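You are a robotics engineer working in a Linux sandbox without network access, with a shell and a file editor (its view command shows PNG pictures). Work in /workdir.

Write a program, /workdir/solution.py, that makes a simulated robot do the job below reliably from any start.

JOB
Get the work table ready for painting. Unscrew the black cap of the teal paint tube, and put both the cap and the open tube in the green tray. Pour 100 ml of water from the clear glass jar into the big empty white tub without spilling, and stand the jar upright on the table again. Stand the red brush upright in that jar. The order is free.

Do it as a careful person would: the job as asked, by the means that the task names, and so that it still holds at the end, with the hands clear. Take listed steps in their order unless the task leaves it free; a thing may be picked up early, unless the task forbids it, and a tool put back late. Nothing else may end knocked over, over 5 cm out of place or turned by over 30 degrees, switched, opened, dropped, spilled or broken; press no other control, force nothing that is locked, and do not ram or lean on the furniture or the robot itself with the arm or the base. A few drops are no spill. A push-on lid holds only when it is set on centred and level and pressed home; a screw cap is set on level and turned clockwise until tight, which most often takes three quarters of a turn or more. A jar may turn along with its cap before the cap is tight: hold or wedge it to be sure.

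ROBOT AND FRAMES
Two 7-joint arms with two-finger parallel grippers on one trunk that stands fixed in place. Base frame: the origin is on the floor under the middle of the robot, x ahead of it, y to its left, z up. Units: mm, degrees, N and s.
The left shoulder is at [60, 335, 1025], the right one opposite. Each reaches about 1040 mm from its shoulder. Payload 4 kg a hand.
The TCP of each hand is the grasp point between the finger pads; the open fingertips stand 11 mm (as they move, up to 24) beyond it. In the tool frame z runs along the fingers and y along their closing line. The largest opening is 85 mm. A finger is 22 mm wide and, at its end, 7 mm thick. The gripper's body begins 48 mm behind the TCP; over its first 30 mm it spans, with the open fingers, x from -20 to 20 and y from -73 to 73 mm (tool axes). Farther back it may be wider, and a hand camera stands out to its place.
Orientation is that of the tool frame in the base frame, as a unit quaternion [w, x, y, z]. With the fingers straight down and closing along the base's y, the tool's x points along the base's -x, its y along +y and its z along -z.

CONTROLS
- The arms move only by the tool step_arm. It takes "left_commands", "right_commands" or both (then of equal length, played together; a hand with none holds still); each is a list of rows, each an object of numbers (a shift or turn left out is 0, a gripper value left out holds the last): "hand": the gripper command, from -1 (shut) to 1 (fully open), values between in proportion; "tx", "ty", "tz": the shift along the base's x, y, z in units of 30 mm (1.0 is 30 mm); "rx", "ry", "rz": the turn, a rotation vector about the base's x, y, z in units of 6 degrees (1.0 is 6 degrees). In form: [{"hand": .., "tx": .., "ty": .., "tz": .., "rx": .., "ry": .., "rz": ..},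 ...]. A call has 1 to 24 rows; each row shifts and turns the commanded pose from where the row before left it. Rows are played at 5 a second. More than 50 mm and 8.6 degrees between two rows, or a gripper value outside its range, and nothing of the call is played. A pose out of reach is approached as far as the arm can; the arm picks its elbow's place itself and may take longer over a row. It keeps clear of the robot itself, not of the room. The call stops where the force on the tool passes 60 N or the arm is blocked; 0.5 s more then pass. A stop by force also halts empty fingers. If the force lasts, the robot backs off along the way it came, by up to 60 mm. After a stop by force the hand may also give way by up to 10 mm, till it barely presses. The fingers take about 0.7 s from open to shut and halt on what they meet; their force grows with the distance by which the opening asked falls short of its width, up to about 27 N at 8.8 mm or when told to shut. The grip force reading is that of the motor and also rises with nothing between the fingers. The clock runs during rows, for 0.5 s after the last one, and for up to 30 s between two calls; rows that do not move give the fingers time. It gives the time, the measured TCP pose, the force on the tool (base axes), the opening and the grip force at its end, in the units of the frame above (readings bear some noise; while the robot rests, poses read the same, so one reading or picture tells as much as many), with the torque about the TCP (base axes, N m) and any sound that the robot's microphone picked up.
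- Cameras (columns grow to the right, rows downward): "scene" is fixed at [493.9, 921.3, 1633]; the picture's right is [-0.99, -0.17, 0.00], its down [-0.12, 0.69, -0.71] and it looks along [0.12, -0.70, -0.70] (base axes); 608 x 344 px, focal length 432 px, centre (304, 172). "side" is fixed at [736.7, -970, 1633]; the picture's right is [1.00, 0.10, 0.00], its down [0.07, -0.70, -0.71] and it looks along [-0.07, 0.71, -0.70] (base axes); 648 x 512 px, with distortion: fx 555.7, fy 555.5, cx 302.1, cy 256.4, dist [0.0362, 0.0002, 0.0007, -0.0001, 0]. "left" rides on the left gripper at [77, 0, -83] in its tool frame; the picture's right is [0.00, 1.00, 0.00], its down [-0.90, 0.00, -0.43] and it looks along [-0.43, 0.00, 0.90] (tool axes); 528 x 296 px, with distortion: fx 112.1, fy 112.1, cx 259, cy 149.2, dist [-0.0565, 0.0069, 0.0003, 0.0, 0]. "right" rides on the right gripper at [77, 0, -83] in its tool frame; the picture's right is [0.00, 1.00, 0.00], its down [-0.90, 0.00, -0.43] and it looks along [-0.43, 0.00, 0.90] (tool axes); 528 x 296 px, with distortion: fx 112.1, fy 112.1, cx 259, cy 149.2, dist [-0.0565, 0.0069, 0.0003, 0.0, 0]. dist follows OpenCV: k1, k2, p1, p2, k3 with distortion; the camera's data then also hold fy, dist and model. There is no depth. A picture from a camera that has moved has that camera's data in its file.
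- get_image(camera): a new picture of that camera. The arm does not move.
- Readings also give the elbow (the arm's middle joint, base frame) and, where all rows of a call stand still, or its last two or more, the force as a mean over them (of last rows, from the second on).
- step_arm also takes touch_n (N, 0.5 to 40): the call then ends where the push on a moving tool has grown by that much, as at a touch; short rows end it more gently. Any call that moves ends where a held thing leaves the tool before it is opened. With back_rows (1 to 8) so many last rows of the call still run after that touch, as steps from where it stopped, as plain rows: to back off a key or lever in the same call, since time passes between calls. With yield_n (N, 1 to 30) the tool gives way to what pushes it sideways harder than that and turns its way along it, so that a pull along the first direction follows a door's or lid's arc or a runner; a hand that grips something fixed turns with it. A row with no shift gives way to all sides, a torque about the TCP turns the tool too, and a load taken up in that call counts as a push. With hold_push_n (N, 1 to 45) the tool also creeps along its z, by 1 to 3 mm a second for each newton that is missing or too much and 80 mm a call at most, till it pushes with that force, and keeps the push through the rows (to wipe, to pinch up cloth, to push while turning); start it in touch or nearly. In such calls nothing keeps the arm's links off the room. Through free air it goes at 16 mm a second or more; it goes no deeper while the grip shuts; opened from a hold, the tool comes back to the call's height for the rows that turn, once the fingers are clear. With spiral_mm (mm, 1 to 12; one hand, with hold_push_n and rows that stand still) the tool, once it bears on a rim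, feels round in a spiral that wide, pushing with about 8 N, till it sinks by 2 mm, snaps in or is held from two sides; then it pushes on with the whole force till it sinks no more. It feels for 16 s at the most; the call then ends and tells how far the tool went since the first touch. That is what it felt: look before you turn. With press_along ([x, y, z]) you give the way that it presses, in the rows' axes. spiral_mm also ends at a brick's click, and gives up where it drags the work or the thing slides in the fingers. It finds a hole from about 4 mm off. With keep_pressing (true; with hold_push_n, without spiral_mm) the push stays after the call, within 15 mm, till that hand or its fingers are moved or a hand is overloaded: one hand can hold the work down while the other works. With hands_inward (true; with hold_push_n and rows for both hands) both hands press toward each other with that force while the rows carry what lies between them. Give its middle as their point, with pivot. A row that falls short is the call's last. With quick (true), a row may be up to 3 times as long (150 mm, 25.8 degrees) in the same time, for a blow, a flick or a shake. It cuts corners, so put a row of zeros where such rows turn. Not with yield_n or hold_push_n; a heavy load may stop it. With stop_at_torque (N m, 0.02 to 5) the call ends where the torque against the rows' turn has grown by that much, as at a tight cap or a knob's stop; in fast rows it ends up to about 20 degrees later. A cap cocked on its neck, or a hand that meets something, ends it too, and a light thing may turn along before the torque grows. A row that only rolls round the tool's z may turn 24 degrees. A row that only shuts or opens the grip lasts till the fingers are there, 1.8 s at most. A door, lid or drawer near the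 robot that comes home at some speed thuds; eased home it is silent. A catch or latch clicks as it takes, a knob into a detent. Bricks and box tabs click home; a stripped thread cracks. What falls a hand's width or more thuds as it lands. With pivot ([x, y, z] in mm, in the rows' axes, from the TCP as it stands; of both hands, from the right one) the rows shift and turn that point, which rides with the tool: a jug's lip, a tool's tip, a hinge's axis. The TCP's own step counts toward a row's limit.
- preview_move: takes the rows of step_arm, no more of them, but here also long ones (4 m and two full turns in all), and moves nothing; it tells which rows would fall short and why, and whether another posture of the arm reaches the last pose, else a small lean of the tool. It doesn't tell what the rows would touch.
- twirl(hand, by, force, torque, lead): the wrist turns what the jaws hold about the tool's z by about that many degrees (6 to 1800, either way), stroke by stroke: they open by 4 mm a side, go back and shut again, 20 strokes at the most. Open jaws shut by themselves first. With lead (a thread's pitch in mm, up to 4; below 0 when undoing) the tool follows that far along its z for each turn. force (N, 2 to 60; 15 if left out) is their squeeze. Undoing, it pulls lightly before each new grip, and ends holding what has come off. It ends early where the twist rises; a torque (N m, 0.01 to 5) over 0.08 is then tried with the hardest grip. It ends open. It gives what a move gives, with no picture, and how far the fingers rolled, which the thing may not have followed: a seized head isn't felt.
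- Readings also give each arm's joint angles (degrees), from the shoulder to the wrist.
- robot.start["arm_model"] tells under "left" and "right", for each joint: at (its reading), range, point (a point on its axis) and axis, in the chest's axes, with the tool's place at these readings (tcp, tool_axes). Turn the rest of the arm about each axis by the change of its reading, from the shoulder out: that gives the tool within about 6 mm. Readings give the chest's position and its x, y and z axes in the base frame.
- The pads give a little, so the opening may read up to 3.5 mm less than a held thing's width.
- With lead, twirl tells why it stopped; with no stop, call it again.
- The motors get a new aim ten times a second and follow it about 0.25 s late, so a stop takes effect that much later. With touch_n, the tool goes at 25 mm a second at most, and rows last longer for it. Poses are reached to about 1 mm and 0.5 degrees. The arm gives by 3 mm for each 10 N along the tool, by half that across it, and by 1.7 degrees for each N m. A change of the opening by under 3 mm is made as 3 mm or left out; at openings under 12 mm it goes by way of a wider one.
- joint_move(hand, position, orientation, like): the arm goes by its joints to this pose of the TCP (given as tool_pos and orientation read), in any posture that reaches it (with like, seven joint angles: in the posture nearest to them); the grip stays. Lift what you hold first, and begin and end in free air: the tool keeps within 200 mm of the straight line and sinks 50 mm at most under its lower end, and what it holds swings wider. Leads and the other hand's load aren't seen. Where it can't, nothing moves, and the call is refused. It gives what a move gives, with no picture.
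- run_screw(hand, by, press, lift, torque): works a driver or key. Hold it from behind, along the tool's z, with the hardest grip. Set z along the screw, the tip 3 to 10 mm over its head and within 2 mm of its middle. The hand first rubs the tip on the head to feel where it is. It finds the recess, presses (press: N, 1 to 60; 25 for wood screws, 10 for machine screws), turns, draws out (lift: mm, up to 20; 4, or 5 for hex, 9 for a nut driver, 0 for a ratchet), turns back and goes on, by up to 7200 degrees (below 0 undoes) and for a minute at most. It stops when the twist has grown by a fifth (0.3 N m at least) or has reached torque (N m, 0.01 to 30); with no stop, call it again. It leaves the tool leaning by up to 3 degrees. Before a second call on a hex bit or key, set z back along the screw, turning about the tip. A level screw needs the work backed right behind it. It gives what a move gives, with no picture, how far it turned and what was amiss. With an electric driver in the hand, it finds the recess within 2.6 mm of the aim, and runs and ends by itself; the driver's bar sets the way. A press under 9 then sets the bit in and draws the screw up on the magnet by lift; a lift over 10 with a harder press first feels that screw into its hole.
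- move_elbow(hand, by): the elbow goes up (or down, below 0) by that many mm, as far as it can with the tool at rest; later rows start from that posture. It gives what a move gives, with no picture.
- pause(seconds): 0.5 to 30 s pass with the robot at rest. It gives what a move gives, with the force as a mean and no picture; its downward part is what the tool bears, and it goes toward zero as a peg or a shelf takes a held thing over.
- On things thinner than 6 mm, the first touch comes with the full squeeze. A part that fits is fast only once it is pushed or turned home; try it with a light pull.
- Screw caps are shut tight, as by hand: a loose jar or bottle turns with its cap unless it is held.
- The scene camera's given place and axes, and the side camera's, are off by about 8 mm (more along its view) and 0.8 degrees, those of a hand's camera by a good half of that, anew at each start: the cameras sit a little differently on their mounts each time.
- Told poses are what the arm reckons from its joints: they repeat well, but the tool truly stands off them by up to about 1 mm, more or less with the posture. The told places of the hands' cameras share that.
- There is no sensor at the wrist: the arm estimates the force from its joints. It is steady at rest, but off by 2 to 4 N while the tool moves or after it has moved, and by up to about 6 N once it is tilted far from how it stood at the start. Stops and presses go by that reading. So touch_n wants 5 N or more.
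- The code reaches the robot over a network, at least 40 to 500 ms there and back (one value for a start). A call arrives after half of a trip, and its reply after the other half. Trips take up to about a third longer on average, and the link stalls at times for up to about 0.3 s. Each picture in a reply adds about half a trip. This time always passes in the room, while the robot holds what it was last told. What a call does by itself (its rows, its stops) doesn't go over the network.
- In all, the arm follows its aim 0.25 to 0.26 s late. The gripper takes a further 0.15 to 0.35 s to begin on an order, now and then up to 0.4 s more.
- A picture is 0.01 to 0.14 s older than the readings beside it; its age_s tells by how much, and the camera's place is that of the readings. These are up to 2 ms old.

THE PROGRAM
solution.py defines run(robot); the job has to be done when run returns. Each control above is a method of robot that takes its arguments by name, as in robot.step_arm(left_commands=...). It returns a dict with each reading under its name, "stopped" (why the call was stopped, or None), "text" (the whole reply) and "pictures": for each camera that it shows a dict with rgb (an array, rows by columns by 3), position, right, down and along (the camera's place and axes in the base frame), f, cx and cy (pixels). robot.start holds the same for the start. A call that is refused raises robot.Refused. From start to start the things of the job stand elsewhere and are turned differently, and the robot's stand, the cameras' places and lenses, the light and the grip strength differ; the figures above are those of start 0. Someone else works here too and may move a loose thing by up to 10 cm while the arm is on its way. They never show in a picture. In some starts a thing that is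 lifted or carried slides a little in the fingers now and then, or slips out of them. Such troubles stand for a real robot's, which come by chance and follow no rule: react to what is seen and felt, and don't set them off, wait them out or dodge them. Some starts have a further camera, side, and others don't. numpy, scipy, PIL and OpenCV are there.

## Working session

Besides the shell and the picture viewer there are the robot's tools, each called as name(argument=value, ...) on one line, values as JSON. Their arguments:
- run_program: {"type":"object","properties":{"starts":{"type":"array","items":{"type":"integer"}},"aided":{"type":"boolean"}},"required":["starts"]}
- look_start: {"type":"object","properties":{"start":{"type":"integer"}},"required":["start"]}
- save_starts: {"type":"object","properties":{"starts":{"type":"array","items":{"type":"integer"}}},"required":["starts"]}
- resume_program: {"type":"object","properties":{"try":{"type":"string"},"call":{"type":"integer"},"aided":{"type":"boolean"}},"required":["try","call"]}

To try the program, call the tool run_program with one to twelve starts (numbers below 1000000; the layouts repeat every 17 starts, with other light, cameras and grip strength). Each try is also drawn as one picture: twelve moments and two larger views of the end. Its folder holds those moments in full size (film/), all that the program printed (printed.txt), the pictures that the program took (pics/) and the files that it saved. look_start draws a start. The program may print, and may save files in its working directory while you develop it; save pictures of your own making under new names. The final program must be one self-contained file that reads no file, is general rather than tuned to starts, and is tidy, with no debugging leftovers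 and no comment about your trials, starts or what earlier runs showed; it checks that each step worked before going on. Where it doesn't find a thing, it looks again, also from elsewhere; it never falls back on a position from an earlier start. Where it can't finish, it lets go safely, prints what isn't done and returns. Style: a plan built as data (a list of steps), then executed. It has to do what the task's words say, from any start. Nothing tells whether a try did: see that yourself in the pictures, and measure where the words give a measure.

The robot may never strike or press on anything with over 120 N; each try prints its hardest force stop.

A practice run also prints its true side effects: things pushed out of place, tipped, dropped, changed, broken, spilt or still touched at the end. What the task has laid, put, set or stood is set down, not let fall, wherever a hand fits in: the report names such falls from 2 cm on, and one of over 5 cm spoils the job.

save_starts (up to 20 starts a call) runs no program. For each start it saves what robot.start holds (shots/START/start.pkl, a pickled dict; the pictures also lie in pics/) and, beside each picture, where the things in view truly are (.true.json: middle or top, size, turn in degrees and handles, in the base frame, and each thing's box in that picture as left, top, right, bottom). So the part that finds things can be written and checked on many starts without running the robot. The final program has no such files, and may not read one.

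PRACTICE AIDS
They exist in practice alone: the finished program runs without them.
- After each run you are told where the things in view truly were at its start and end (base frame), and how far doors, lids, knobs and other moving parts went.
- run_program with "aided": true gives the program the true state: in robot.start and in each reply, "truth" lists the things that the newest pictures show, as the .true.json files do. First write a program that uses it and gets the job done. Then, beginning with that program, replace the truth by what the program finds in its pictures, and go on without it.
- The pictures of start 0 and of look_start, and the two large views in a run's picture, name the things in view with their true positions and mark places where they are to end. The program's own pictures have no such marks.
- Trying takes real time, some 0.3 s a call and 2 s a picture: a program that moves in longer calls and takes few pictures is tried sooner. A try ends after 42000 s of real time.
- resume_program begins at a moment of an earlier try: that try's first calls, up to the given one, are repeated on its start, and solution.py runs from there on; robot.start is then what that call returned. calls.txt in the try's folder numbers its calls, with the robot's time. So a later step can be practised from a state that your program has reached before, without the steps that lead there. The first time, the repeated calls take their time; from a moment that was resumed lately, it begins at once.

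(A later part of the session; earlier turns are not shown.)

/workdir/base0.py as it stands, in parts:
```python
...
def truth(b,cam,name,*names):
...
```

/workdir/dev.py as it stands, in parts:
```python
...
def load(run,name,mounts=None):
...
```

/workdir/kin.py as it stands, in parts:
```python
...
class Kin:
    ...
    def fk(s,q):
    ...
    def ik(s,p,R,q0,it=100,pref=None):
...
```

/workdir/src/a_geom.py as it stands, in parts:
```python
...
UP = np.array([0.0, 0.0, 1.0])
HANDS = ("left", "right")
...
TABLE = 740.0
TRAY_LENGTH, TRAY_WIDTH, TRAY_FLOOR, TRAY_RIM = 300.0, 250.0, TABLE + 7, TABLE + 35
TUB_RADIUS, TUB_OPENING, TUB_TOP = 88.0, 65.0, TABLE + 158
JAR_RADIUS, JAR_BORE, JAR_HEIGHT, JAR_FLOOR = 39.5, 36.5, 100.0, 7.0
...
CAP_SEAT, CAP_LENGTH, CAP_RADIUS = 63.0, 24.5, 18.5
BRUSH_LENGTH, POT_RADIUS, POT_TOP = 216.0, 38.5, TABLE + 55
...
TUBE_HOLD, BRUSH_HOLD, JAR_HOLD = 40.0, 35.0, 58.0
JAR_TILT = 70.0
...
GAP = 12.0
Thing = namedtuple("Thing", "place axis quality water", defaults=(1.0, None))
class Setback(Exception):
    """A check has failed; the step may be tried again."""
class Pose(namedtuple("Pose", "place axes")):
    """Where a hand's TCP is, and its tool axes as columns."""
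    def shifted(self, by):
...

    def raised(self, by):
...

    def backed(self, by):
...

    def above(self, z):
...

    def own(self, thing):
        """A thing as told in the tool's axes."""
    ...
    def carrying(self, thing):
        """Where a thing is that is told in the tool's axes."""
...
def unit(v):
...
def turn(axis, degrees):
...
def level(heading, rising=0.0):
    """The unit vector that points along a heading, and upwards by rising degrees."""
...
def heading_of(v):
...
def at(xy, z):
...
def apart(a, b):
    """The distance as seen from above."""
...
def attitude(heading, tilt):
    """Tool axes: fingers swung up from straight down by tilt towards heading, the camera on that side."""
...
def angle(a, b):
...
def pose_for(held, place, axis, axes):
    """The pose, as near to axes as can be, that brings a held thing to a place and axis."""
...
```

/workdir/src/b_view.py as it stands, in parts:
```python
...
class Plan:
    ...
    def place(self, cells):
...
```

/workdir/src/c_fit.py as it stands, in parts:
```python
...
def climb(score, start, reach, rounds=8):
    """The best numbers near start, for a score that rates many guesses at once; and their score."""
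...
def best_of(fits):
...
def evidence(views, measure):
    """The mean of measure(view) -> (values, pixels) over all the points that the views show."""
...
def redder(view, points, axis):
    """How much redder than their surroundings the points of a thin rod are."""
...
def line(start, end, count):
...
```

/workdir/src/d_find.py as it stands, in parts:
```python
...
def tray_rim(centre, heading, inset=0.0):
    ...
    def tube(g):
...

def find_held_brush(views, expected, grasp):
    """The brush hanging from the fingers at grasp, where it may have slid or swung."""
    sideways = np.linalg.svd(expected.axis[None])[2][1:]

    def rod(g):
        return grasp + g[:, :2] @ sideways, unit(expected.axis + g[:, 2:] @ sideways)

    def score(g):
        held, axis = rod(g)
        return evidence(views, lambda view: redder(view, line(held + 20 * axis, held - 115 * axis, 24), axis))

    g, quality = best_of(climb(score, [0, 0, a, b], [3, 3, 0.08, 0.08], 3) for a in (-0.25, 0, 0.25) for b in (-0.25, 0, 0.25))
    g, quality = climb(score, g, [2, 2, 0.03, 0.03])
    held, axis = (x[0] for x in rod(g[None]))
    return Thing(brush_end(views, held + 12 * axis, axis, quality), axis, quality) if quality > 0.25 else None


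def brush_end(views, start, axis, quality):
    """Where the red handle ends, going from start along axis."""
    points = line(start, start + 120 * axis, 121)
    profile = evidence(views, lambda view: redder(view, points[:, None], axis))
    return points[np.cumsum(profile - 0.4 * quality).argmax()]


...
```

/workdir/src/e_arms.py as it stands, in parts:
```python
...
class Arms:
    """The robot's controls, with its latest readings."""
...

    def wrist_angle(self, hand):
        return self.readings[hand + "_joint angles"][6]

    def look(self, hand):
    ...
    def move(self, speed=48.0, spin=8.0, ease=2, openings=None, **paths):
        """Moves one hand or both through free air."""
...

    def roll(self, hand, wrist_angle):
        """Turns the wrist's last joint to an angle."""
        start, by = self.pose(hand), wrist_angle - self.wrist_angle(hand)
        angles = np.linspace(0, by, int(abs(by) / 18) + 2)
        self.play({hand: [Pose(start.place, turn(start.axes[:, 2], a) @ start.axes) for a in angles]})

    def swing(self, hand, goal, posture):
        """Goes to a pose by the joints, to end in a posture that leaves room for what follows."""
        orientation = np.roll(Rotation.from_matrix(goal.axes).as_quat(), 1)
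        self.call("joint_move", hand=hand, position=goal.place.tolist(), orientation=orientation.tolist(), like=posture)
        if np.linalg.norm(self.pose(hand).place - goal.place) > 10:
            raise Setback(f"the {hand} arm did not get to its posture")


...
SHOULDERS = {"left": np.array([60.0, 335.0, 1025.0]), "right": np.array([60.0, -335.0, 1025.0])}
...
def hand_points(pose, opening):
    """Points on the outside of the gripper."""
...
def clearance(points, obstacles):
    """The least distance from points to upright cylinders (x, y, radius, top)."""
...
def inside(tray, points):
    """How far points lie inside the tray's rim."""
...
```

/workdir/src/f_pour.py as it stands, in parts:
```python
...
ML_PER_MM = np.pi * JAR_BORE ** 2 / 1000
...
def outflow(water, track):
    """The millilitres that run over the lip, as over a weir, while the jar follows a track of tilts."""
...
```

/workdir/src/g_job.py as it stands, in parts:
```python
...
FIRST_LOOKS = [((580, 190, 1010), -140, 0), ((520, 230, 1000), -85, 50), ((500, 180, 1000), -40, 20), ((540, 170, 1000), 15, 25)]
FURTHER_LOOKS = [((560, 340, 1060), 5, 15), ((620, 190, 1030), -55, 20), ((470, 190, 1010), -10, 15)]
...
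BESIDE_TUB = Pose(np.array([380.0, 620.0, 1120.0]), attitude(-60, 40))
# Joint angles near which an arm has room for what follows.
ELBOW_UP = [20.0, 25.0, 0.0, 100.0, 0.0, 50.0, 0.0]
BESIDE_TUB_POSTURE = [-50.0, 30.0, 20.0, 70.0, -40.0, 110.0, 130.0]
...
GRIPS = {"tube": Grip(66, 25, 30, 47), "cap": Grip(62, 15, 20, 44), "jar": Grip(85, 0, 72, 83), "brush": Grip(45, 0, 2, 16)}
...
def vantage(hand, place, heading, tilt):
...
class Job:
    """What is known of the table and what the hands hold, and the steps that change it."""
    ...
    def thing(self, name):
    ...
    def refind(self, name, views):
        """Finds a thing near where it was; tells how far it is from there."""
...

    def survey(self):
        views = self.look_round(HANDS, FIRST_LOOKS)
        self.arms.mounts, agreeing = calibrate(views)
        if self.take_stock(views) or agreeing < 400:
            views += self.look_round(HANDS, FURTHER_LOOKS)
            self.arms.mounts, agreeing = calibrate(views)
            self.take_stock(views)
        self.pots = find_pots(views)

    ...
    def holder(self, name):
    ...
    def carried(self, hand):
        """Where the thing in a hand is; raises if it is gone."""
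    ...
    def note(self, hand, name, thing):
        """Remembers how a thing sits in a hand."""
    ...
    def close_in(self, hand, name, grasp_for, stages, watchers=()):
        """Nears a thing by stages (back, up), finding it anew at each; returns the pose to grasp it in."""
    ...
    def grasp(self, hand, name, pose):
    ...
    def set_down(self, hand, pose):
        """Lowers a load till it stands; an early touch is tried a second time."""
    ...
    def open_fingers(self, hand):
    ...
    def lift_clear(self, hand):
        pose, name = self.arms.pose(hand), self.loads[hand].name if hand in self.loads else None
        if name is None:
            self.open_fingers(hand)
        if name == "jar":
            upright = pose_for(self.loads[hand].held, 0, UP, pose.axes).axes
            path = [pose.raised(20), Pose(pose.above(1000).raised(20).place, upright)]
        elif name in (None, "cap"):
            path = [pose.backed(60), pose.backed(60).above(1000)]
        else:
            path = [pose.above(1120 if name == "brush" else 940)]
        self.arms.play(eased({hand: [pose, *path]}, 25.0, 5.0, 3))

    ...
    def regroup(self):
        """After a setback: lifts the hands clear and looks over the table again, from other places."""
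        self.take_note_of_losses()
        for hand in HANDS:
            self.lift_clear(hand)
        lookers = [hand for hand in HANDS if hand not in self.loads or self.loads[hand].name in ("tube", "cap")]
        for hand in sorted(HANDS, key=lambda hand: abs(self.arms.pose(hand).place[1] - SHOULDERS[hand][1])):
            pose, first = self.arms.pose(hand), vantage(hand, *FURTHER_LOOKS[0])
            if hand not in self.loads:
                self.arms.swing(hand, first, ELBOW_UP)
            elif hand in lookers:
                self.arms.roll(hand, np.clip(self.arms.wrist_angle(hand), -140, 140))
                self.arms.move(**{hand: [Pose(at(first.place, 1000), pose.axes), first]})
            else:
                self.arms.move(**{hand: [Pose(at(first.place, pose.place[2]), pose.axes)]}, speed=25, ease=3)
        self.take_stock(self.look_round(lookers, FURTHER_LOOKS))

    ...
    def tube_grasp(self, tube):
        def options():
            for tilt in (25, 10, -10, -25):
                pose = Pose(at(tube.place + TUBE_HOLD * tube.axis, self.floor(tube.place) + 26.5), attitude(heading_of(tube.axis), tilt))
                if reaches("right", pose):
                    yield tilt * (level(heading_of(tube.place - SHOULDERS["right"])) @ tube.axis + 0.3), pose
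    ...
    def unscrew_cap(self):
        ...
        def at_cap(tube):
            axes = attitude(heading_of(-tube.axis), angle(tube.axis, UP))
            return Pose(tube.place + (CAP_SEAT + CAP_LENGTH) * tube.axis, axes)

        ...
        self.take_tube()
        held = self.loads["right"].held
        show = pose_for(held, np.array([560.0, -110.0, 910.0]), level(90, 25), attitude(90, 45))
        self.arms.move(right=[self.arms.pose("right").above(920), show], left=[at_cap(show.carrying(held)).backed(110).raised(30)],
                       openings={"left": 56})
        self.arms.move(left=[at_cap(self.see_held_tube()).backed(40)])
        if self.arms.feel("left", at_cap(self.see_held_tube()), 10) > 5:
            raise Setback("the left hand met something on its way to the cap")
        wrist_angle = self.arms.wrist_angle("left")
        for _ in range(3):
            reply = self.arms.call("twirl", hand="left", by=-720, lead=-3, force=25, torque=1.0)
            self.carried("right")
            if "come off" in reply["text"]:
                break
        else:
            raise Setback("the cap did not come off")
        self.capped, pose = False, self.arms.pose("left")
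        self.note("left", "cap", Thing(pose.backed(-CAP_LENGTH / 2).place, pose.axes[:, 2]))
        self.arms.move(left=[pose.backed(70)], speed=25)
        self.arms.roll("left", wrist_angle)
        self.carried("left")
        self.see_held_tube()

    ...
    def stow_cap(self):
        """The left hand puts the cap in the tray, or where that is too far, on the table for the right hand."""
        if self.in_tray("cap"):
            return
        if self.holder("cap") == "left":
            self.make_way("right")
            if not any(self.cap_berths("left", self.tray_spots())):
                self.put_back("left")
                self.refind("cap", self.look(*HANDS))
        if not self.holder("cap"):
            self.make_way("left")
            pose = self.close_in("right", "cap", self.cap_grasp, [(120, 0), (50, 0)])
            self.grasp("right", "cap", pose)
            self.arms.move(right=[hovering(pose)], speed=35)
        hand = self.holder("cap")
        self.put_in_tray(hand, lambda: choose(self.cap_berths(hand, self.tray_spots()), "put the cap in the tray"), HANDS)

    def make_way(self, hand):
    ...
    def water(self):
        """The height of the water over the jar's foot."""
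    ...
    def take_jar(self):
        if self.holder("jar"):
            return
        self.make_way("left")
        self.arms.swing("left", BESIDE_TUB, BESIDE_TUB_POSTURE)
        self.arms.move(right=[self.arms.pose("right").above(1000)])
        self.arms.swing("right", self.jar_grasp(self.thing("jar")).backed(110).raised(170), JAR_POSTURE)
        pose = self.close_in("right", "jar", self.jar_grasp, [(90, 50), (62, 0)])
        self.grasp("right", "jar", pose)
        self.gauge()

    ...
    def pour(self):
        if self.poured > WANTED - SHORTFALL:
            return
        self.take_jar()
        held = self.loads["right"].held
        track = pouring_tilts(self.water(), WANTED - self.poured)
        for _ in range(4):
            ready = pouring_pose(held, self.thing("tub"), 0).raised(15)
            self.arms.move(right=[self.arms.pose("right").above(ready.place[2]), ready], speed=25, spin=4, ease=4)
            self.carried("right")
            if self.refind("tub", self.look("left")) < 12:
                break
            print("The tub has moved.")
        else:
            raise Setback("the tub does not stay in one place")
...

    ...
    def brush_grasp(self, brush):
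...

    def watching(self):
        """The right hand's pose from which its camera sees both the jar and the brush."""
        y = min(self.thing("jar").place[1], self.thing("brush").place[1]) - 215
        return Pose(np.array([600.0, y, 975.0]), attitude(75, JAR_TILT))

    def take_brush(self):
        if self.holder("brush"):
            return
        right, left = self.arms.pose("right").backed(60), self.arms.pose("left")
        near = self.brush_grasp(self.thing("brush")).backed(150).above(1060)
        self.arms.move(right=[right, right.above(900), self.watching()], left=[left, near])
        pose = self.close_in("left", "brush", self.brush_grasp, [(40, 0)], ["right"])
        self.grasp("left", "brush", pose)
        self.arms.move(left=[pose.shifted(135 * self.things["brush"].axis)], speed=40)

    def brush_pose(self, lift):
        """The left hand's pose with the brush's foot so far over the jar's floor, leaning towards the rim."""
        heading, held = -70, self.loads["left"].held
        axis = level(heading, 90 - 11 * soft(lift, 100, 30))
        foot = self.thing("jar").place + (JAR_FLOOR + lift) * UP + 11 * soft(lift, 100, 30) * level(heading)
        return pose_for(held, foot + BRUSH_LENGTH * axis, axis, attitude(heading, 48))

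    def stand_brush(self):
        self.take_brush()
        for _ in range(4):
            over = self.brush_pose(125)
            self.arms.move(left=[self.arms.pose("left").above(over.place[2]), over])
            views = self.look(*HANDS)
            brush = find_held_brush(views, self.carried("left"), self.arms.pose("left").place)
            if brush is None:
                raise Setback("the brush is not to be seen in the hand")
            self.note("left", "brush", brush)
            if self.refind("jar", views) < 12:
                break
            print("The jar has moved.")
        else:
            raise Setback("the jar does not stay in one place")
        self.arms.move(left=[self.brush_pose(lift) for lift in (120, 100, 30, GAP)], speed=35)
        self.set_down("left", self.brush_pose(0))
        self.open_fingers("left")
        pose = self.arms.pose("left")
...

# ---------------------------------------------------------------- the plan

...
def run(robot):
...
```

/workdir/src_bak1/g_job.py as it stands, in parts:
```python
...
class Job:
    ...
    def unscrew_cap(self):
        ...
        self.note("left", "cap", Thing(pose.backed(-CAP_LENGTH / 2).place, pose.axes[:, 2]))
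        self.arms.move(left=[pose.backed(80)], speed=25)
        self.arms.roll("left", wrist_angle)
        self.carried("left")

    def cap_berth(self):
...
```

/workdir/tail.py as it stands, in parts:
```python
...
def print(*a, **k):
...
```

View /workdir/v/a.png

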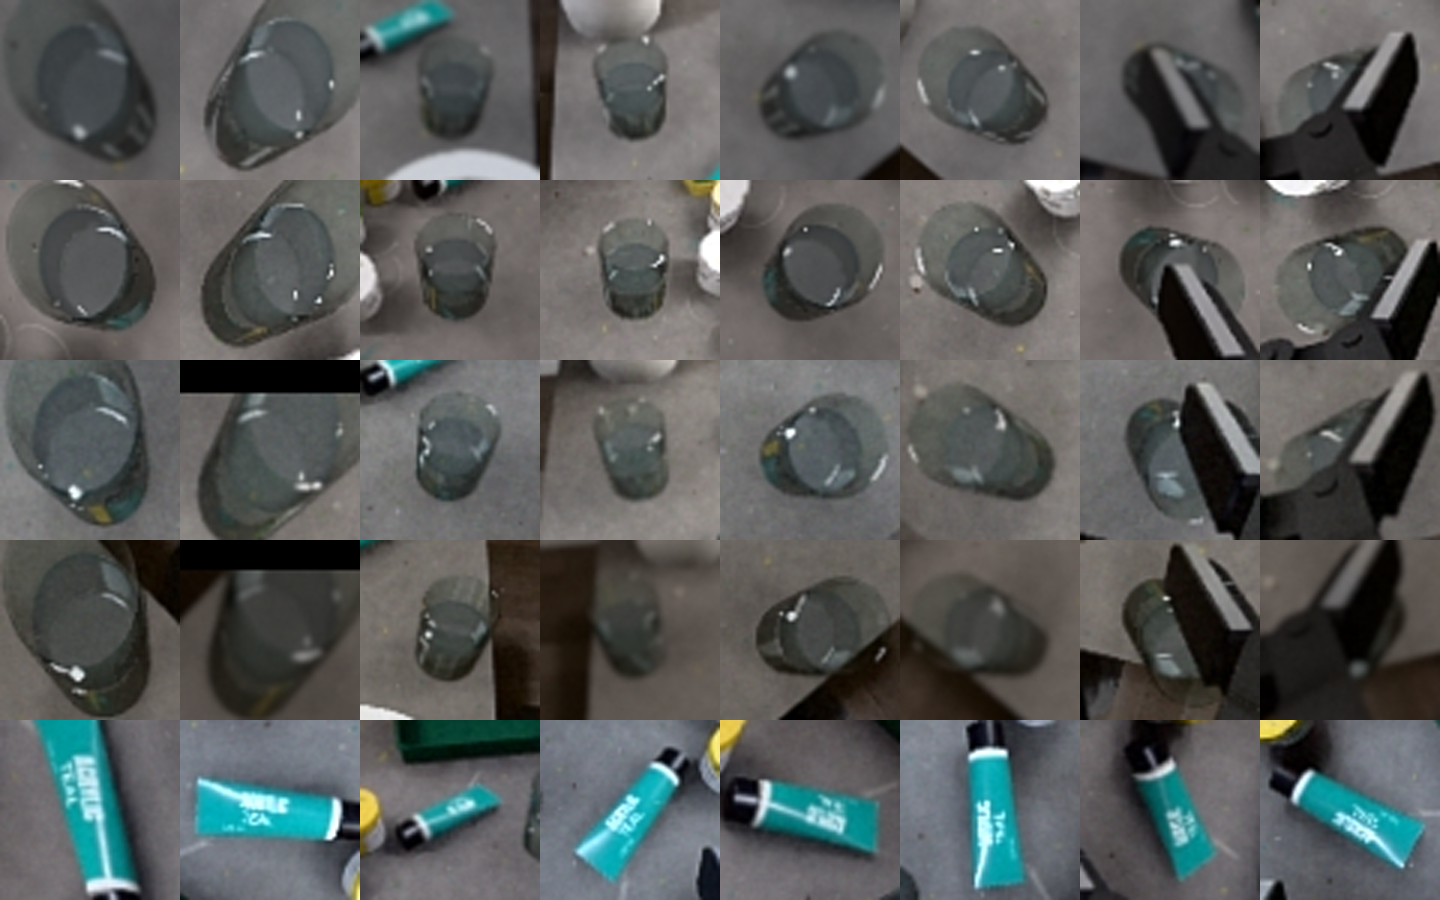

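```bash
cd /workdir
python3 - <<'E'
def sub(f,a,b,n=1):
    s=open(f).read(); assert s.count(a)>=1,(f,a); open(f,'w').write(s.replace(a,b) if n==0 else s.replace(a,b,n))
f='src/e_arms.py'
s=open(f).read(); i=s.index('    def roll('); j=s.index('    def swing(')
open(f,'w').write(s[:i]+s[j:])
sub(f,'''    def wrist_angle(self, hand):
        return self.readings[hand + "_joint angles"][6]
''','''    def posture(self, hand):
        return [float(a) for a in self.readings[hand + "_joint angles"]]
''')
f='src/g_job.py'
sub(f,"ELBOW_UP = [","FIRST_POSTURE = [18.0, 33.0, 6.0, 68.0, -4.0, 79.0, 128.0]\nELBOW_UP = [")
sub(f,'''    def survey(self):
''','''    def survey(self):
        for hand in HANDS:
            self.arms.swing(hand, vantage(hand, *FIRST_LOOKS[0]).raised(50), FIRST_POSTURE)
''')
sub(f,'''        for hand in sorted(HANDS, key=lambda hand: abs(self.arms.pose(hand).place[1] - SHOULDERS[hand][1])):
            pose, first = self.arms.pose(hand), vantage(hand, *FURTHER_LOOKS[0])
            if hand not in self.loads:
                self.arms.swing(hand, first, ELBOW_UP)
            elif hand in lookers:
                self.arms.roll(hand, np.clip(self.arms.wrist_angle(hand), -140, 140))
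                self.arms.move(**{hand: [Pose(at(first.place, 1000), pose.axes), first]})
            else:
''','''        for hand in sorted(HANDS, key=lambda hand: -abs(self.arms.pose(hand).place[1] - SHOULDERS[hand][1])):
            pose, first = self.arms.pose(hand), vantage(hand, *FURTHER_LOOKS[0])
            if hand in lookers:
                self.arms.swing(hand, first, ELBOW_UP)
            else:
''')
sub(f,'''            path = [pose.above(1120 if name == "brush" else 940)]''','''            path = [pose.above(1100 if name == "brush" else 1000)]''')
sub(f,'''            axes = attitude(heading_of(-tube.axis), angle(tube.axis, UP))
''','''            axes = turn(tube.axis, 90) @ attitude(heading_of(-tube.axis), angle(tube.axis, UP))
''')
sub(f,"        wrist_angle = self.arms.wrist_angle(\"left\")\n","        before, posture = self.arms.pose(\"left\"), self.arms.posture(\"left\")\n")
sub(f,'''        self.arms.move(left=[pose.backed(70)], speed=25)
        self.arms.roll("left", wrist_angle)
''','''        self.arms.move(left=[pose.backed(80)], speed=25)
        self.carried("left")
        self.arms.swing("left", before.backed(90), posture)
''')
sub(f,"for tilt in (25, 10, -10, -25):","for tilt in (25, 10):")
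sub(f,'''        self.make_way("left")
        self.arms.swing("left", BESIDE_TUB, BESIDE_TUB_POSTURE)
        self.arms.move(right=[self.arms.pose("right").above(1000)])
''','''        self.arms.move(right=[self.arms.pose("right").above(1000)])
''')
sub(f,'''        self.take_jar()
        held = self.loads["right"].held
''','''        if apart(self.arms.pose("left").place, BESIDE_TUB.place) > 20:
            self.make_way("left")
            self.arms.swing("left", BESIDE_TUB, BESIDE_TUB_POSTURE)
        self.take_jar()
        held = self.loads["right"].held
''')
s=open(f).read(); i=s.index('    def watching('); j=s.index('# ---------------------------------------------------------------- the plan')
open(f,'w').write(s[:i]+'''    def watching(self):
        """The right hand's pose from which its camera sees both the jar and the brush."""
        y = min(self.thing("jar").place[1], 120) - 215
        return Pose(np.array([590.0, y, 960.0]), attitude(75, JAR_TILT))

    def brush_pose(self, foot, heading, lean=0.0):
        """The left hand's pose with the brush's foot at a place."""
        axis = level(heading, 90 - lean)
        return pose_for(self.loads["left"].held, foot + BRUSH_LENGTH * axis, axis, attitude(heading, 48))

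    def stand_brush(self):
        right = self.arms.pose("right").backed(60)
        paths = {"right": [right, right.above(900), self.watching()]}
        if not self.holder("brush"):
            paths["left"] = [self.brush_grasp(self.thing("brush")).backed(150).above(1060)]
        self.arms.move(**paths)
        if not self.holder("brush"):
            pose = self.close_in("left", "brush", self.brush_grasp, [(40, 0)], ["right"])
            self.grasp("left", "brush", pose)
            self.arms.move(left=[pose.shifted(135 * self.things["brush"].axis)], speed=40)
        x, y, _ = self.thing("jar").place
        self.arms.move(left=[self.brush_pose(np.array([max(x, 580), min(y, 120), TUB_TOP + 20]), -25)])
        views = self.look("right")
        brush = find_held_brush(views, self.carried("left"), self.arms.pose("left"))
        if brush is None:
            raise Setback("the brush is not to be seen in the hand")
        self.note("left", "brush", brush)
        self.refind("jar", views)
        heading, floor = -70, self.things["jar"].place + JAR_FLOOR * UP
        berth = self.brush_pose(floor + 11 * level(heading), heading, 11)
        way = [self.brush_pose(floor + lift * UP, heading) for lift in (170, 90)]
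        self.arms.move(left=[*way, berth.raised(30), berth.raised(GAP)], speed=40)
        self.set_down("left", berth)
        self.open_fingers("left")
        self.arms.move(left=[berth.backed(50), berth.backed(120).raised(20)], speed=35)
        if not brush_in_jar(self.look(*HANDS), self.things["jar"]):
            raise Setback("the brush does not stand in the jar")


'''+s[j:])
E
python3 - <<'E'
import pickle
d=pickle.load(open('/workdir/shots/0/start.pkl','rb')); print(d['arm_model']['left']); 
import json,glob
T={}
for f in glob.glob('/workdir/shots/0/pics/*.true.json'):
    j=json.load(open(f)); 
    for t in (j if isinstance(j,list) else j.get('things',j)): T[(t['name'],tuple(t.get('centre',t.get('top'))))]=t
for k,t in T.items(): print(k,t.get('size'),t.get('foot_top_z'))
E
```

```text
{'at': [2.9, 18.28, -34.49, 76.55, 10.31, 88.2, 143.67], 'range': [[-175.0, 175.0], [-126.0, 126.0], [-175.0, 175.0], [2.0, 145.0], [-175.0, 175.0], [-117.0, 117.0], [-175.0, 175.0]], 'point': [[60.0, 330.0, -128.4], [60.3, 335.4, 0.0], [126.5, 338.4, 199.8], [188.7, 330.0, 400.7], [352.8, 201.4, 395.4], [438.0, 138.6, 392.2], [438.2, 138.5, 224.7]], 'axis': [[0.0, 0.0, -1.0], [0.0507, 0.9987, 0.0], [0.3132, -0.0159, 0.9495], [0.5787, 0.7959, -0.1776], [0.8052, -0.5923, -0.0305], [0.5926, 0.8055, 0.0013], [0.0015, 0.0005, -1.0]], 'slides': [False, False, False, False, False, False, False], 'tcp': [438.4, 138.6, 82.7], 'tool_axes': [[-1.0, 0.0002, -0.0015], [0.0002, 1.0, 0.0005], [0.0015, 0.0005, -1.0]]}
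('paint tube', (637.0, -127.0, 754.0)) [38.0, 55.0, 149.0] [726.0, 781.0]
('letter tray', (830.0, -310.0, 757.0)) [300.0, 250.0, 35.0] [740.0, 775.0]
('rinsing jar', (639.0, 29.0, 790.0)) [80.0, 78.0, 100.0] [740.0, 840.0]
('mixing tub', (586.0, 449.0, 819.0)) [178.0, 174.0, 158.0] [740.0, 898.0]
('work table', (850.0, 0.0, 740.0)) [740.0, 1160.0] None
('flat brush', (921.0, 70.0, 855.0)) [14.0, 10.0, 216.0] [748.0, 963.0]
```

```bash
cd /workdir && python3 - <<'E'
f='src/d_find.py'
s=open(f).read(); i=s.index('def find_held_brush('); j=s.index('def brush_end(')
open(f,'w').write(s[:i]+'''def find_held_brush(views, expected, pose):
    """The brush hanging from the fingers, between whose pads it may have swung."""
    closing = pose.axes[:, 1]
    across = np.cross(closing, expected.axis)

    def rod(g):
        return pose.place + g[:, :2] @ [across, closing], unit(expected.axis + g[:, 2:] * across)

    def score(g):
        held, axis = rod(g)
        return evidence(views, lambda view: redder(view, line(held - 30 * axis, held - 110 * axis, 24), axis))

    g, quality = best_of(climb(score, [0, 0, swing], [4, 0, 0.05], 4) for swing in np.arange(-4, 5) / 10)
    held, axis = (x[0] for x in rod(g[None]))
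    return Thing(held + BRUSH_HOLD * axis, axis, quality) if quality > 0.25 else None


def brush_in_jar(views, jar):
    """The brush, if it stands out of the jar's mouth."""
    def rod(g):
        return at(jar.place[:2] + g[:, :2], TABLE + JAR_HEIGHT), unit(at(g[:, 2:], 1))

    def score(g):
        mouth, axis = rod(g)
        return evidence(views, lambda view: redder(view, line(mouth, mouth + 95 * axis, 20), axis))

    g, quality = best_of(climb(score, [*(28 * way), *(lean * way)], [6, 6, 0.1, 0.1], 5)
                         for way in level(np.arange(0, 360, 30))[:, :2] for lean in (0.2, 0.5))
    mouth, axis = (x[0] for x in rod(g[None]))
    return Thing(mouth + 120 * axis, axis, quality) if quality > 0.3 else None


'''+s[j:])
E
cat > fake.py <<'E'
"""Offline kinematic stand-in: runs the real job code against truth, reports postures and clearances."""
import glob, pickle, sys, builtins
exec(''.join(open(f).read() for f in sorted(glob.glob('/workdir/src/*.py'))))
from kin import Kin
np.set_printoptions(precision=0, suppress=True, linewidth=200)
START = pickle.load(open('/workdir/shots/0/start.pkl', 'rb')); LAY = pickle.load(open('/workdir/layouts.pk', 'rb'))
K = {h: Kin(START, h) for h in HANDS}
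def seg(a, b, n): return a + (b - a) * np.linspace(0, 1, n)[:, None]
class Fake:
    class Refused(Exception): pass
    def __init__(s, lay, verbose=False, events=None):
        t = LAY[lay]; t = {x['name']: x for x in t} if isinstance(t, list) else t
        d = pickle.load(open(f'/workdir/shots/{lay}/start.pkl', 'rb'))
        s.q = {h: np.array(d[h + '_joint angles']) for h in HANDS}; s.w = {h: 85.0 for h in HANDS}
        C = s.C = np.array(t['work table']['top'])
        c = lambda n: np.array(t[n]['centre'], float)
        ax = level(20, 82)
        s.o = dict(tray=Thing(at(c('letter tray'), TABLE), level(t['letter tray']['yaw'])), tub=Thing(at(c('mixing tub'), TABLE), UP),
                   jar=Thing(at(c('rinsing jar'), TABLE), UP, 1, 63.0), tube=Thing(c('paint tube'), level(45, 5)), brush=Thing(c('flat brush') + 108 * ax, ax))
        s.pots = [C[:2] + p for p in ((-85, -80), (-50, 12), (-90, 108), (-55, 210))]
        s.held = {}; s.t = 0; s.verbose = verbose; s.worst = {}; s.notes = []; s.events = events or {}; s.n = 0; s.wet = None
        s.start = s.read()
    def pose(s, h): return Pose(*K[h].fk(s.q[h])[:2])
    def read(s, stopped=None, text=''):
        r = dict(t=s.t, stopped=stopped, text=text, pictures={})
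        for h in HANDS:
            p = s.pose(h); r.update({h + '_tool_pos': p.place, h + '_orientation': np.roll(Rotation.from_matrix(p.axes).as_quat(), 1), h + '_gripper_width': s.w[h], h + '_joint angles': s.q[h].copy()})
        return r
    def who(s):
        f = sys._getframe(); out = []
        while f:
            if isinstance(f.f_locals.get('self'), Job) and f.f_code.co_name[0] != '<': out.append(f.f_code.co_name)
            f = f.f_back
        return '<'.join(out[:2])
    def parts(s):
        P = {'table': [(0, 0, 9000, TABLE - 3)], 'pots': [(*p, POT_RADIUS, POT_TOP) for p in s.pots], 'cup': [(*(s.C[:2] + (45, 60)), 42, 845)],
             'spray': [(*(s.C[:2] + (80, 305)), 50, 965)], 'stand': [(942, -700, 40, 2000)], 'rack': [(s.C[0] + x, s.C[1] + 640, 60, 1800) for x in (-120, -40, 40)]}
        held = [n for n, _ in s.held.values()]
        for n, t in s.o.items():
            if n in held: continue
            if n == 'tray': P[n] = [(*p[:2], 4, TRAY_RIM) for p in tray_rim(t.place, heading_of(t.axis), 4)]
            elif n == 'tube': P[n] = [(*(t.place + k * t.axis)[:2], 20, t.place[2] + 20) for k in range(-60, 70, 10)]
            elif n == 'brush': P[n] = [(*(t.place - k * t.axis)[:2], 6, (t.place - k * t.axis)[2]) for k in range(0, 200, 20)]
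            else: P[n] = [(*t.place[:2], *{'tub': (TUB_RADIUS, TUB_TOP), 'jar': (JAR_RADIUS, 840), 'cap': (18, t.place[2] + 12)}[n])]
        return {k: np.array(v, float) for k, v in P.items()}
    def points(s, h):
        x, R, P, A = K[h].fk(s.q[h]); p = Pose(x, R)
        arm = np.concatenate([seg(P[1], P[3], 8), seg(P[3], P[5], 8), seg(P[5], p.backed(200).place, 4)])
        cam = x + np.array([[77 + a, b, -83 + c] for a in (-15, 15) for b in (-22, 22) for c in (-15, 15)]) @ R.T
        return arm, np.concatenate([hand_points(p, s.w[h]), cam])
    def load_points(s, h):
        n, held = s.held[h]; t = s.pose(h).carrying(held); s.o[n] = t
        side = np.linalg.svd(t.axis[None])[2][1:]; a = np.radians(np.arange(0, 360, 30)); circ = np.c_[np.cos(a), np.sin(a)] @ side
        if n == 'jar': return np.concatenate([t.place + z * t.axis + JAR_RADIUS * circ for z in (0, 50, 100)])
        if n == 'brush': return seg(t.place, t.place - 216 * t.axis, 12)
        if n == 'cap': return np.concatenate([t.place + z * t.axis + CAP_RADIUS * circ for z in (-12.2, 12.2)])
        return np.concatenate([[t.place - 75 * t.axis - 7 * UP], t.place + 52 * t.axis + 18.5 * circ])
    def note(s, key, v):
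        if v < s.worst.get(key, (1e9,))[0]: s.worst[key] = (v, s.who())
    def check(s, hands):
        parts = s.parts(); pts = {h: s.points(h) for h in HANDS}
        for h in hands:
            arm, hand = pts[h]
            for k, o in parts.items():
                s.note((h[0] + '-arm', k), clearance(arm, o) - 47)
                if not (k == s.target.get(h)): s.note((h[0] + '-hand', k), clearance(hand, o))
                if h in s.held and k != 'table' and (s.held[h][0], k) not in (('brush', 'cup'), ('brush', 'jar')): s.note((s.held[h][0], k), clearance(s.load_points(h), o))
            if h in s.held: s.load_points(h)
            s.note((h[0], 'limit'), np.min(np.minimum(s.q[h] - K[h].rng[:, 0], K[h].rng[:, 1] - s.q[h])) + 5)
            s.note((h[0], 'J2'), s.q[h][1] + 10)
        d = lambda a, b: np.linalg.norm(a[:, None] - b, axis=2).min()
        (a, b), (c, e) = pts['left'], pts['right']
        s.note(('arms', ''), min(d(a, c) - 94, d(a, e) - 47, d(b, c) - 47, d(b, e)))
    target = {}
    def fingers(s, h, w):
        p = s.pose(h)
        if h in s.held:
            if w > s.w[h] + 3:
                n, _ = s.held.pop(h); s.w[h] = w; s.target = {**s.target, h: n}
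                if n == 'cap': s.o[n] = Thing(at(s.o[n].place, s.floor(s.o[n].place) + 12.2), UP)
            return
        if w < s.w[h]:
            for n, t in s.o.items():
                grasp, width = {'tube': (t.place + 40 * t.axis, 36.3), 'jar': (t.place + 58 * UP, 77.5), 'brush': (t.place - 35 * t.axis, 8.5), 'cap': (t.place, 36.5)}.get(n, (None, 0))
                if grasp is not None and w < width and np.linalg.norm(grasp - p.place) < 22: s.held[h] = (n, p.own(t)); s.w[h] = width; return
        s.w[h] = w
    def floor(s, p): return TRAY_FLOOR if inside(s.o['tray'], p) > 0 else TABLE
    def done(s, what, hands, stopped=None, text=''):
        s.t += 0.8; s.n += 1
        if s.verbose: builtins.print(s.n, 't%.0f' % s.t, what, s.who(), *['%s%s q%s' % (h[0], s.pose(h).place, s.q[h]) for h in hands], stopped or '')
        for key, fn in list(s.events.items()):
            if key[0] in s.who():
                if key[1] <= 0: fn(s)
                else: s.events[(key[0], key[1] - 1)] = fn
                del s.events[key]
        return s.read(stopped, text)
    def step_arm(s, touch_n=None, **c):
        rows = {k[:-9]: v for k, v in c.items()}; aim = {h: s.pose(h) for h in rows}; n = len(next(iter(rows.values())))
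        assert all(len(v) == n for v in rows.values()) and 1 <= n <= 24
        for i in range(n):
            s.t += 0.2
            for h in rows:
                r = rows[h][i]; d = 30 * np.array([r.get(k, 0) for k in ('tx', 'ty', 'tz')]); w = 6 * np.array([r.get(k, 0) for k in ('rx', 'ry', 'rz')])
                if np.linalg.norm(d) > 50 or np.linalg.norm(w) > 8.6: raise s.Refused(f'row too long {d} {w}')
                aim[h] = Pose(aim[h].place + d, Rotation.from_rotvec(np.radians(w)).as_matrix() @ aim[h].axes)
                q, e, _ = K[h].ik(aim[h].place, aim[h].axes, s.q[h], 30)
                s.note((h[0], 'jump'), 45 - np.abs(q - s.q[h]).max()); s.q[h] = q
                if e > 3: s.notes.append(f'{h} out of reach {e:.0f} in {s.who()} q{q}'); return s.done('rows', rows)
                if 'hand' in r: s.fingers(h, (r['hand'] + 1) * 42.5); s.t += 0.4
            s.check(rows)
            for h in rows:
                if touch_n and h in s.held:
                    low = s.load_points(h); low = low[low[:, 2].argmin()]
                    if low[2] <= (747 if s.held[h][0] == 'brush' else s.floor(low)) + 0.5: return s.done('rows', rows, 'touch')
        return s.done('rows%d' % n, rows)
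    def joint_move(s, hand, position, orientation, like):
        R = Rotation.from_quat(np.roll(orientation, -1)).as_matrix(); q, e, _ = K[hand].ik(np.array(position), R, like, 200, np.array(like))
        if e > 1: raise s.Refused('no posture')
        q0 = s.q[hand]; z = min(s.pose(hand).place[2], position[2])
        for a in np.linspace(0, 1, 15):
            s.q[hand] = q0 + a * (q - q0)
            if s.pose(hand).place[2] > z - 50: w = dict(s.worst); s.check([hand]); s.worst.update({k: v for k, v in w.items() if k[1] == 'J2'})
        s.worst.pop((hand[0], 'J2'), None) if q0[1] < 0 else None
        s.t += 2 + np.abs(q - q0).max() / 30
        return s.done('swing', [hand])
    def twirl(s, hand, **k):
        p, t = s.pose(hand), s.o['tube']; s.t += 29
        assert np.linalg.norm(t.place + 87.5 * t.axis - p.place) < 8
        s.q[hand][6] = -153; s.o['cap'] = Thing(t.place + 75 * t.axis, -t.axis); s.held[hand] = ('cap', s.pose(hand).own(s.o['cap'])); s.w[hand] = 36.5
        return s.done('twirl', [hand], 'come off', 'come off')
    def pause(s, seconds): s.t += seconds; return s.done('pause', [])
def slip(hand, dx=(0, 0), heading=None):
    def f(s):
        n, _ = s.held.pop(hand); t = s.o[n]; p = t.place + [*dx, 0]; s.w[hand] = GRIPS[n].shut
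        s.o[n] = {'cap': Thing(at(p, s.floor(p) + (12.2 if heading is None else 18.5)), UP if heading is None else level(heading)),
                  'tube': Thing(at(p, s.floor(p) + 14), level(heading or 0, 5)), 'brush': Thing(at(p, 746), level(heading or 0))}[n]
    return f
def push(name, dx):
    def f(s): s.o[name] = s.o[name]._replace(place=s.o[name].place + [*dx, 0])
    return f
R = None
Arms.look = lambda self, hand: hand
calibrate = lambda views: ({}, 999)
find_pots = lambda views: R.pots
def _find(self, name, views, known=None): return R.o.get(name)
Job.find = _find
find_held_tube = lambda *a: R.o['tube']
find_held_brush = lambda *a: R.o['brush']
find_jar = lambda *a, **k: R.o['jar']
brush_in_jar = lambda views, jar: apart(R.o['brush'].place - 216 * R.o['brush'].axis, jar.place) < 30
_close0 = Job.close_in
def _close(self, hand, name, *a, **k): R.target = {**R.target, hand: name}; return _close0(self, hand, name, *a, **k)
Job.close_in = _close
_tip0 = Job.tip
def _tip(self, held, track):
    R.wet = R.wet or R.t; w = self.water(); _tip0(self, held, track)
    n, h = R.held['right']; R.held['right'] = (n, h._replace(water=w - outflow(w, track) / ML_PER_MM)); R.load_points('right')
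Job.tip = _tip
OUT = []
print = lambda *a: (OUT.append(' '.join(map(str, a))), builtins.print('   >>>', *a) if R.verbose else None)
def sim(lay, verbose=False, events=None, limit=8):
    global R
    R = Fake(lay, verbose, events); OUT.clear(); run(R)
    bad = {k: v for k, v in R.worst.items() if v[0] < limit and not (k[1] == 'table' and k[0].endswith('hand') and v[0] > 0)}
    builtins.print(f'L{lay} t{R.t:.0f} wet{R.t - (R.wet or R.t):.0f}', '|'.join(o for o in OUT if 'given 100' not in o)[:300], R.notes[:2] or '', ' '.join(f'{k[0]}/{k[1]}:{v[0]:.0f}@{v[1]}' for k, v in bad.items()))
if __name__ == '__main__':
    for lay in map(int, sys.argv[1:]) if sys.argv[1:] else range(17): sim(lay, len(sys.argv) == 2)
E
time python3 fake.py 0 | cut -c1-200
```

```text
1 t4 swing survey l[ 580.  190. 1060.] q[ 18.  32.   6.  60.  -3.  88. 127.] 
2 t8 swing survey r[ 580. -190. 1060.] q[ 18.  32.   6.  60.  -3.  88. 127.] 
3 t10 rows3 look_round<survey l[ 580.  190. 1010.] q[ 18.  33.   6.  68.  -3.  79. 128.] r[ 580. -190. 1010.] q[ 18.  33.   6.  68.  -3.  79. 128.] 
4 t13 rows11 look_round<survey l[ 520.  230. 1000.] q[-15.  30.   3.  98. -52.  76. 127.] r[ 520. -230. 1000.] q[-15.  30.   3.  98. -52.  76. 127.] 
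5 t15 rows8 look_round<survey l[ 500.  180. 1000.] q[ 25.  12.  15. 106. -18.  46.  40.] r[ 500. -180. 1000.] q[ 25.  12.  15. 106. -18.  46.  40.] 
6 t17 rows8 look_round<survey l[ 540.  170. 1000.] q[ 54.  19.  34. 101.   7.  43. -43.] r[ 540. -170. 1000.] q[ 54.  19.  34. 101.   7.  43. -43.] 
7 t20 rows9 close_in<_close r[ 629. -135.  875.] q[  4.  38. -13.  94. -11.  28.  41.] 
8 t22 rows3 close_in<_close r[ 650. -114.  812.] q[  6.  46. -12.  91. -11.  22.  41.] 
9 t25 rows11 grasp<take_tube r[665. -99. 766.] q[  8.  52. -12.  88. -11.  19.  41.] 
10 t27 rows1 grasp<take_tube r[665. -99. 766.] q[  8.  52. -12.  88. -11.  19.  41.] 
11 t28 rows5 take_tube<unscrew_cap r[ 659. -105.  905.] q[  9.  39.  -9.  85. -11.  36.  37.] 
12 t32 rows11 unscrew_cap r[560. -77. 935.] q[-23.  47. -46.  91. -17.  45.  92.] l[ 560.   69. 1023.] q[ -3.  38.  -1.  92. -69.  76.  38.] 
13 t33 rows3 unscrew_cap l[560.   6. 964.] q[  3.  44.  -3.  94. -75.  67.  44.] 
14 t36 rows9 unscrew_cap l[560. -31. 947.] q[  6.  46.  -4.  94. -77.  63.  45.] 
15 t66 twirl unscrew_cap l[560. -31. 947.] q[   6.   46.   -4.   94.  -77.   63. -153.] come off
16 t67 rows5 unscrew_cap l[560.  42. 981.] q[  -0.   42.   -2.   94.  -72.   71. -155.] 
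17 t77 swing unscrew_cap l[560.  51. 985.] q[ -1.  42.  -1.  94. -71.  72.  42.] 
18 t80 rows10 put_in_tray<stow_tube r[ 857. -339.  912.] q[-8. 63. -7. 31. -9. 65. 38.] 
19 t82 rows6 put_in_tray<stow_tube r[ 864. -335.  786.] q[ -8.  71.  -7.  38. -10.  52.  42.] 
20 t83 rows set_down<put_in_tray r[ 864. -335.  773.] q[ -8.  72.  -7.  38. -10.  51.  42.] touch
21 t85 rows1 open_fingers<put_in_tray r[ 864. -335.  773.] q[ -8.  72.  -7.  38. -10.  51.  42.] 
22 t87 rows6 put_in_tray<stow_tube r[ 850. -344.  930.] q[-8. 61. -7. 33. -9. 66. 38.] 
23 t90 rows11 make_way<stow_cap r[ 480. -520. 1050.] q[-46.  12. -10.  98. -22.  58.  67.] 
24 t93 rows10 put_in_tray<stow_cap l[ 749. -199.  913.] q[ 47.  62.  28.  45. -37.  39.  18.] 
25 t95 rows6 put_in_tray<stow_cap l[ 759. -207.  790.] q[ 45.  72.  24.  45. -40.  28.  22.] 
26 t96 rows set_down<put_in_tray l[ 760. -207.  778.] q[ 45.  73.  24.  45. -40.  27.  22.] touch
27 t98 rows1 open_fingers<put_in_tray l[ 760. -207.  778.] q[ 45.  73.  24.  45. -40.  27.  22.] 
28 t100 rows6 put_in_tray<stow_cap l[ 739. -191.  928.] q[ 47.  59.  28.  49. -37.  38.  19.] 
29 t104 rows18 make_way<pour l[ 480.  520. 1050.] q[ -3.  13.  44. 100. -36.  64.  80.] 
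30 t109 swing pour l[ 380.  620. 1120.] q[-52.  29.  22.  69. -41. 110. 129.] 
31 t110 rows2 take_jar<pour r[ 480. -520. 1050.] q[-46.  12. -10.  98. -22.  58.  67.] 
32 t116 swing take_jar<pour r[ 572.  -57. 1006.] q[  8.  28.   1. 126.  56. -54. -23.] 
33 t118 rows4 close_in<_close r[584. -42. 879.] q[ 11.  50.   2. 125.  44. -67.  -5.] 
34 t120 rows3 close_in<_close r[600. -21. 819.] q[ 13.  59.   1. 119.  40. -69.  -2.] 
35 t124 rows13 grasp<take_jar r[636.  25. 798.] q[ 17.  63.  -0. 109.  37. -64.  -4.] 
36 t125 rows1 grasp<take_jar r[636.  25. 798.] q[ 17.  63.  -0. 109.  37. -64.  -4.] 
37 t131 rows24 pour r[606. 394. 987.] q[ 51.  56.  -0.  66.  18. -12. -16.] 
38 t132 rows3 pour r[603. 431. 987.] q[ 53.  60.  -0.  57.  18.  -7. -17.] 
39 t134 rows8 tip<_tip r[618. 422. 984.] q[73. 66. 40. 59.  9. -9. -9.] 
40 t139 rows21 tip<_tip r[613. 425. 981.] q[ 64.  61.  20.  58.  13.  -9. -12.] 
41 t144 rows19 stand_jar r[672.  25. 810.] q[ 15.  62.  -2. 103.  41. -57.  -8.] 
42 t146 rows set_down<stand_jar r[672.  25. 798.] q[ 15.  64.  -2. 103.  40. -58.  -8.] touch
   >>> The jar has given 100 ml.
43 t147 rows1 open_fingers<stand_jar r[672.  25. 798.] q[ 15.  64.  -2. 103.  40. -58.  -8.] 
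44 t151 rows15 stand_brush r[ 590. -186.  960.] q[-14.  45.   4. 101. 102. -77. -36.] l[ 815.  133. 1060.] q[ 10.  36.   3.  83. -84.  18.  86.] 
45 t153 rows5 close_in<_close l[900.  89. 947.] q[ 11.  55.  -0.  67. -93.  14.  95.] 
46 t156 rows9 grasp<stand_brush l[930.  73. 927.] q[ 14.  61.   5.  57. -84.  16.  81.] 
47 t157 rows1 grasp<stand_brush l[930.  73. 927.] q[ 14.  61.   5.  57. -84.  16.  81.] 
48 t159 rows5 stand_brush l[ 948.   80. 1061.] q[ 19.  57.  26.  42. -64.  34.  44.] 
49 t161 rows7 stand_brush l[ 675.   29. 1099.] q[  52.   23.   34.  107. -144.   17.  135.] 
50 t164 rows12 stand_brush l[690. -14. 937.] q[ 20.  48.  16.  82. -84.  55. 114.] 
51 t166 rows set_down<stand_brush l[690. -14. 925.] q[ 20.  49.  15.  82. -85.  55. 116.] touch
52 t168 rows1 open_fingers<stand_brush l[690. -14. 925.] q[ 20.  49.  15.  82. -85.  55. 116.] 
53 t169 rows5 stand_brush l[ 657.   78. 1014.] q[ 13.  37.  19.  88. -76.  64. 113.] 
   >>> The job is done.
L0 t169 wet37 The job is done.  l-hand/tray:6@open_fingers<put_in_tray
real	0m2.250s
user	0m2.275s
sys	0m0.084s
```

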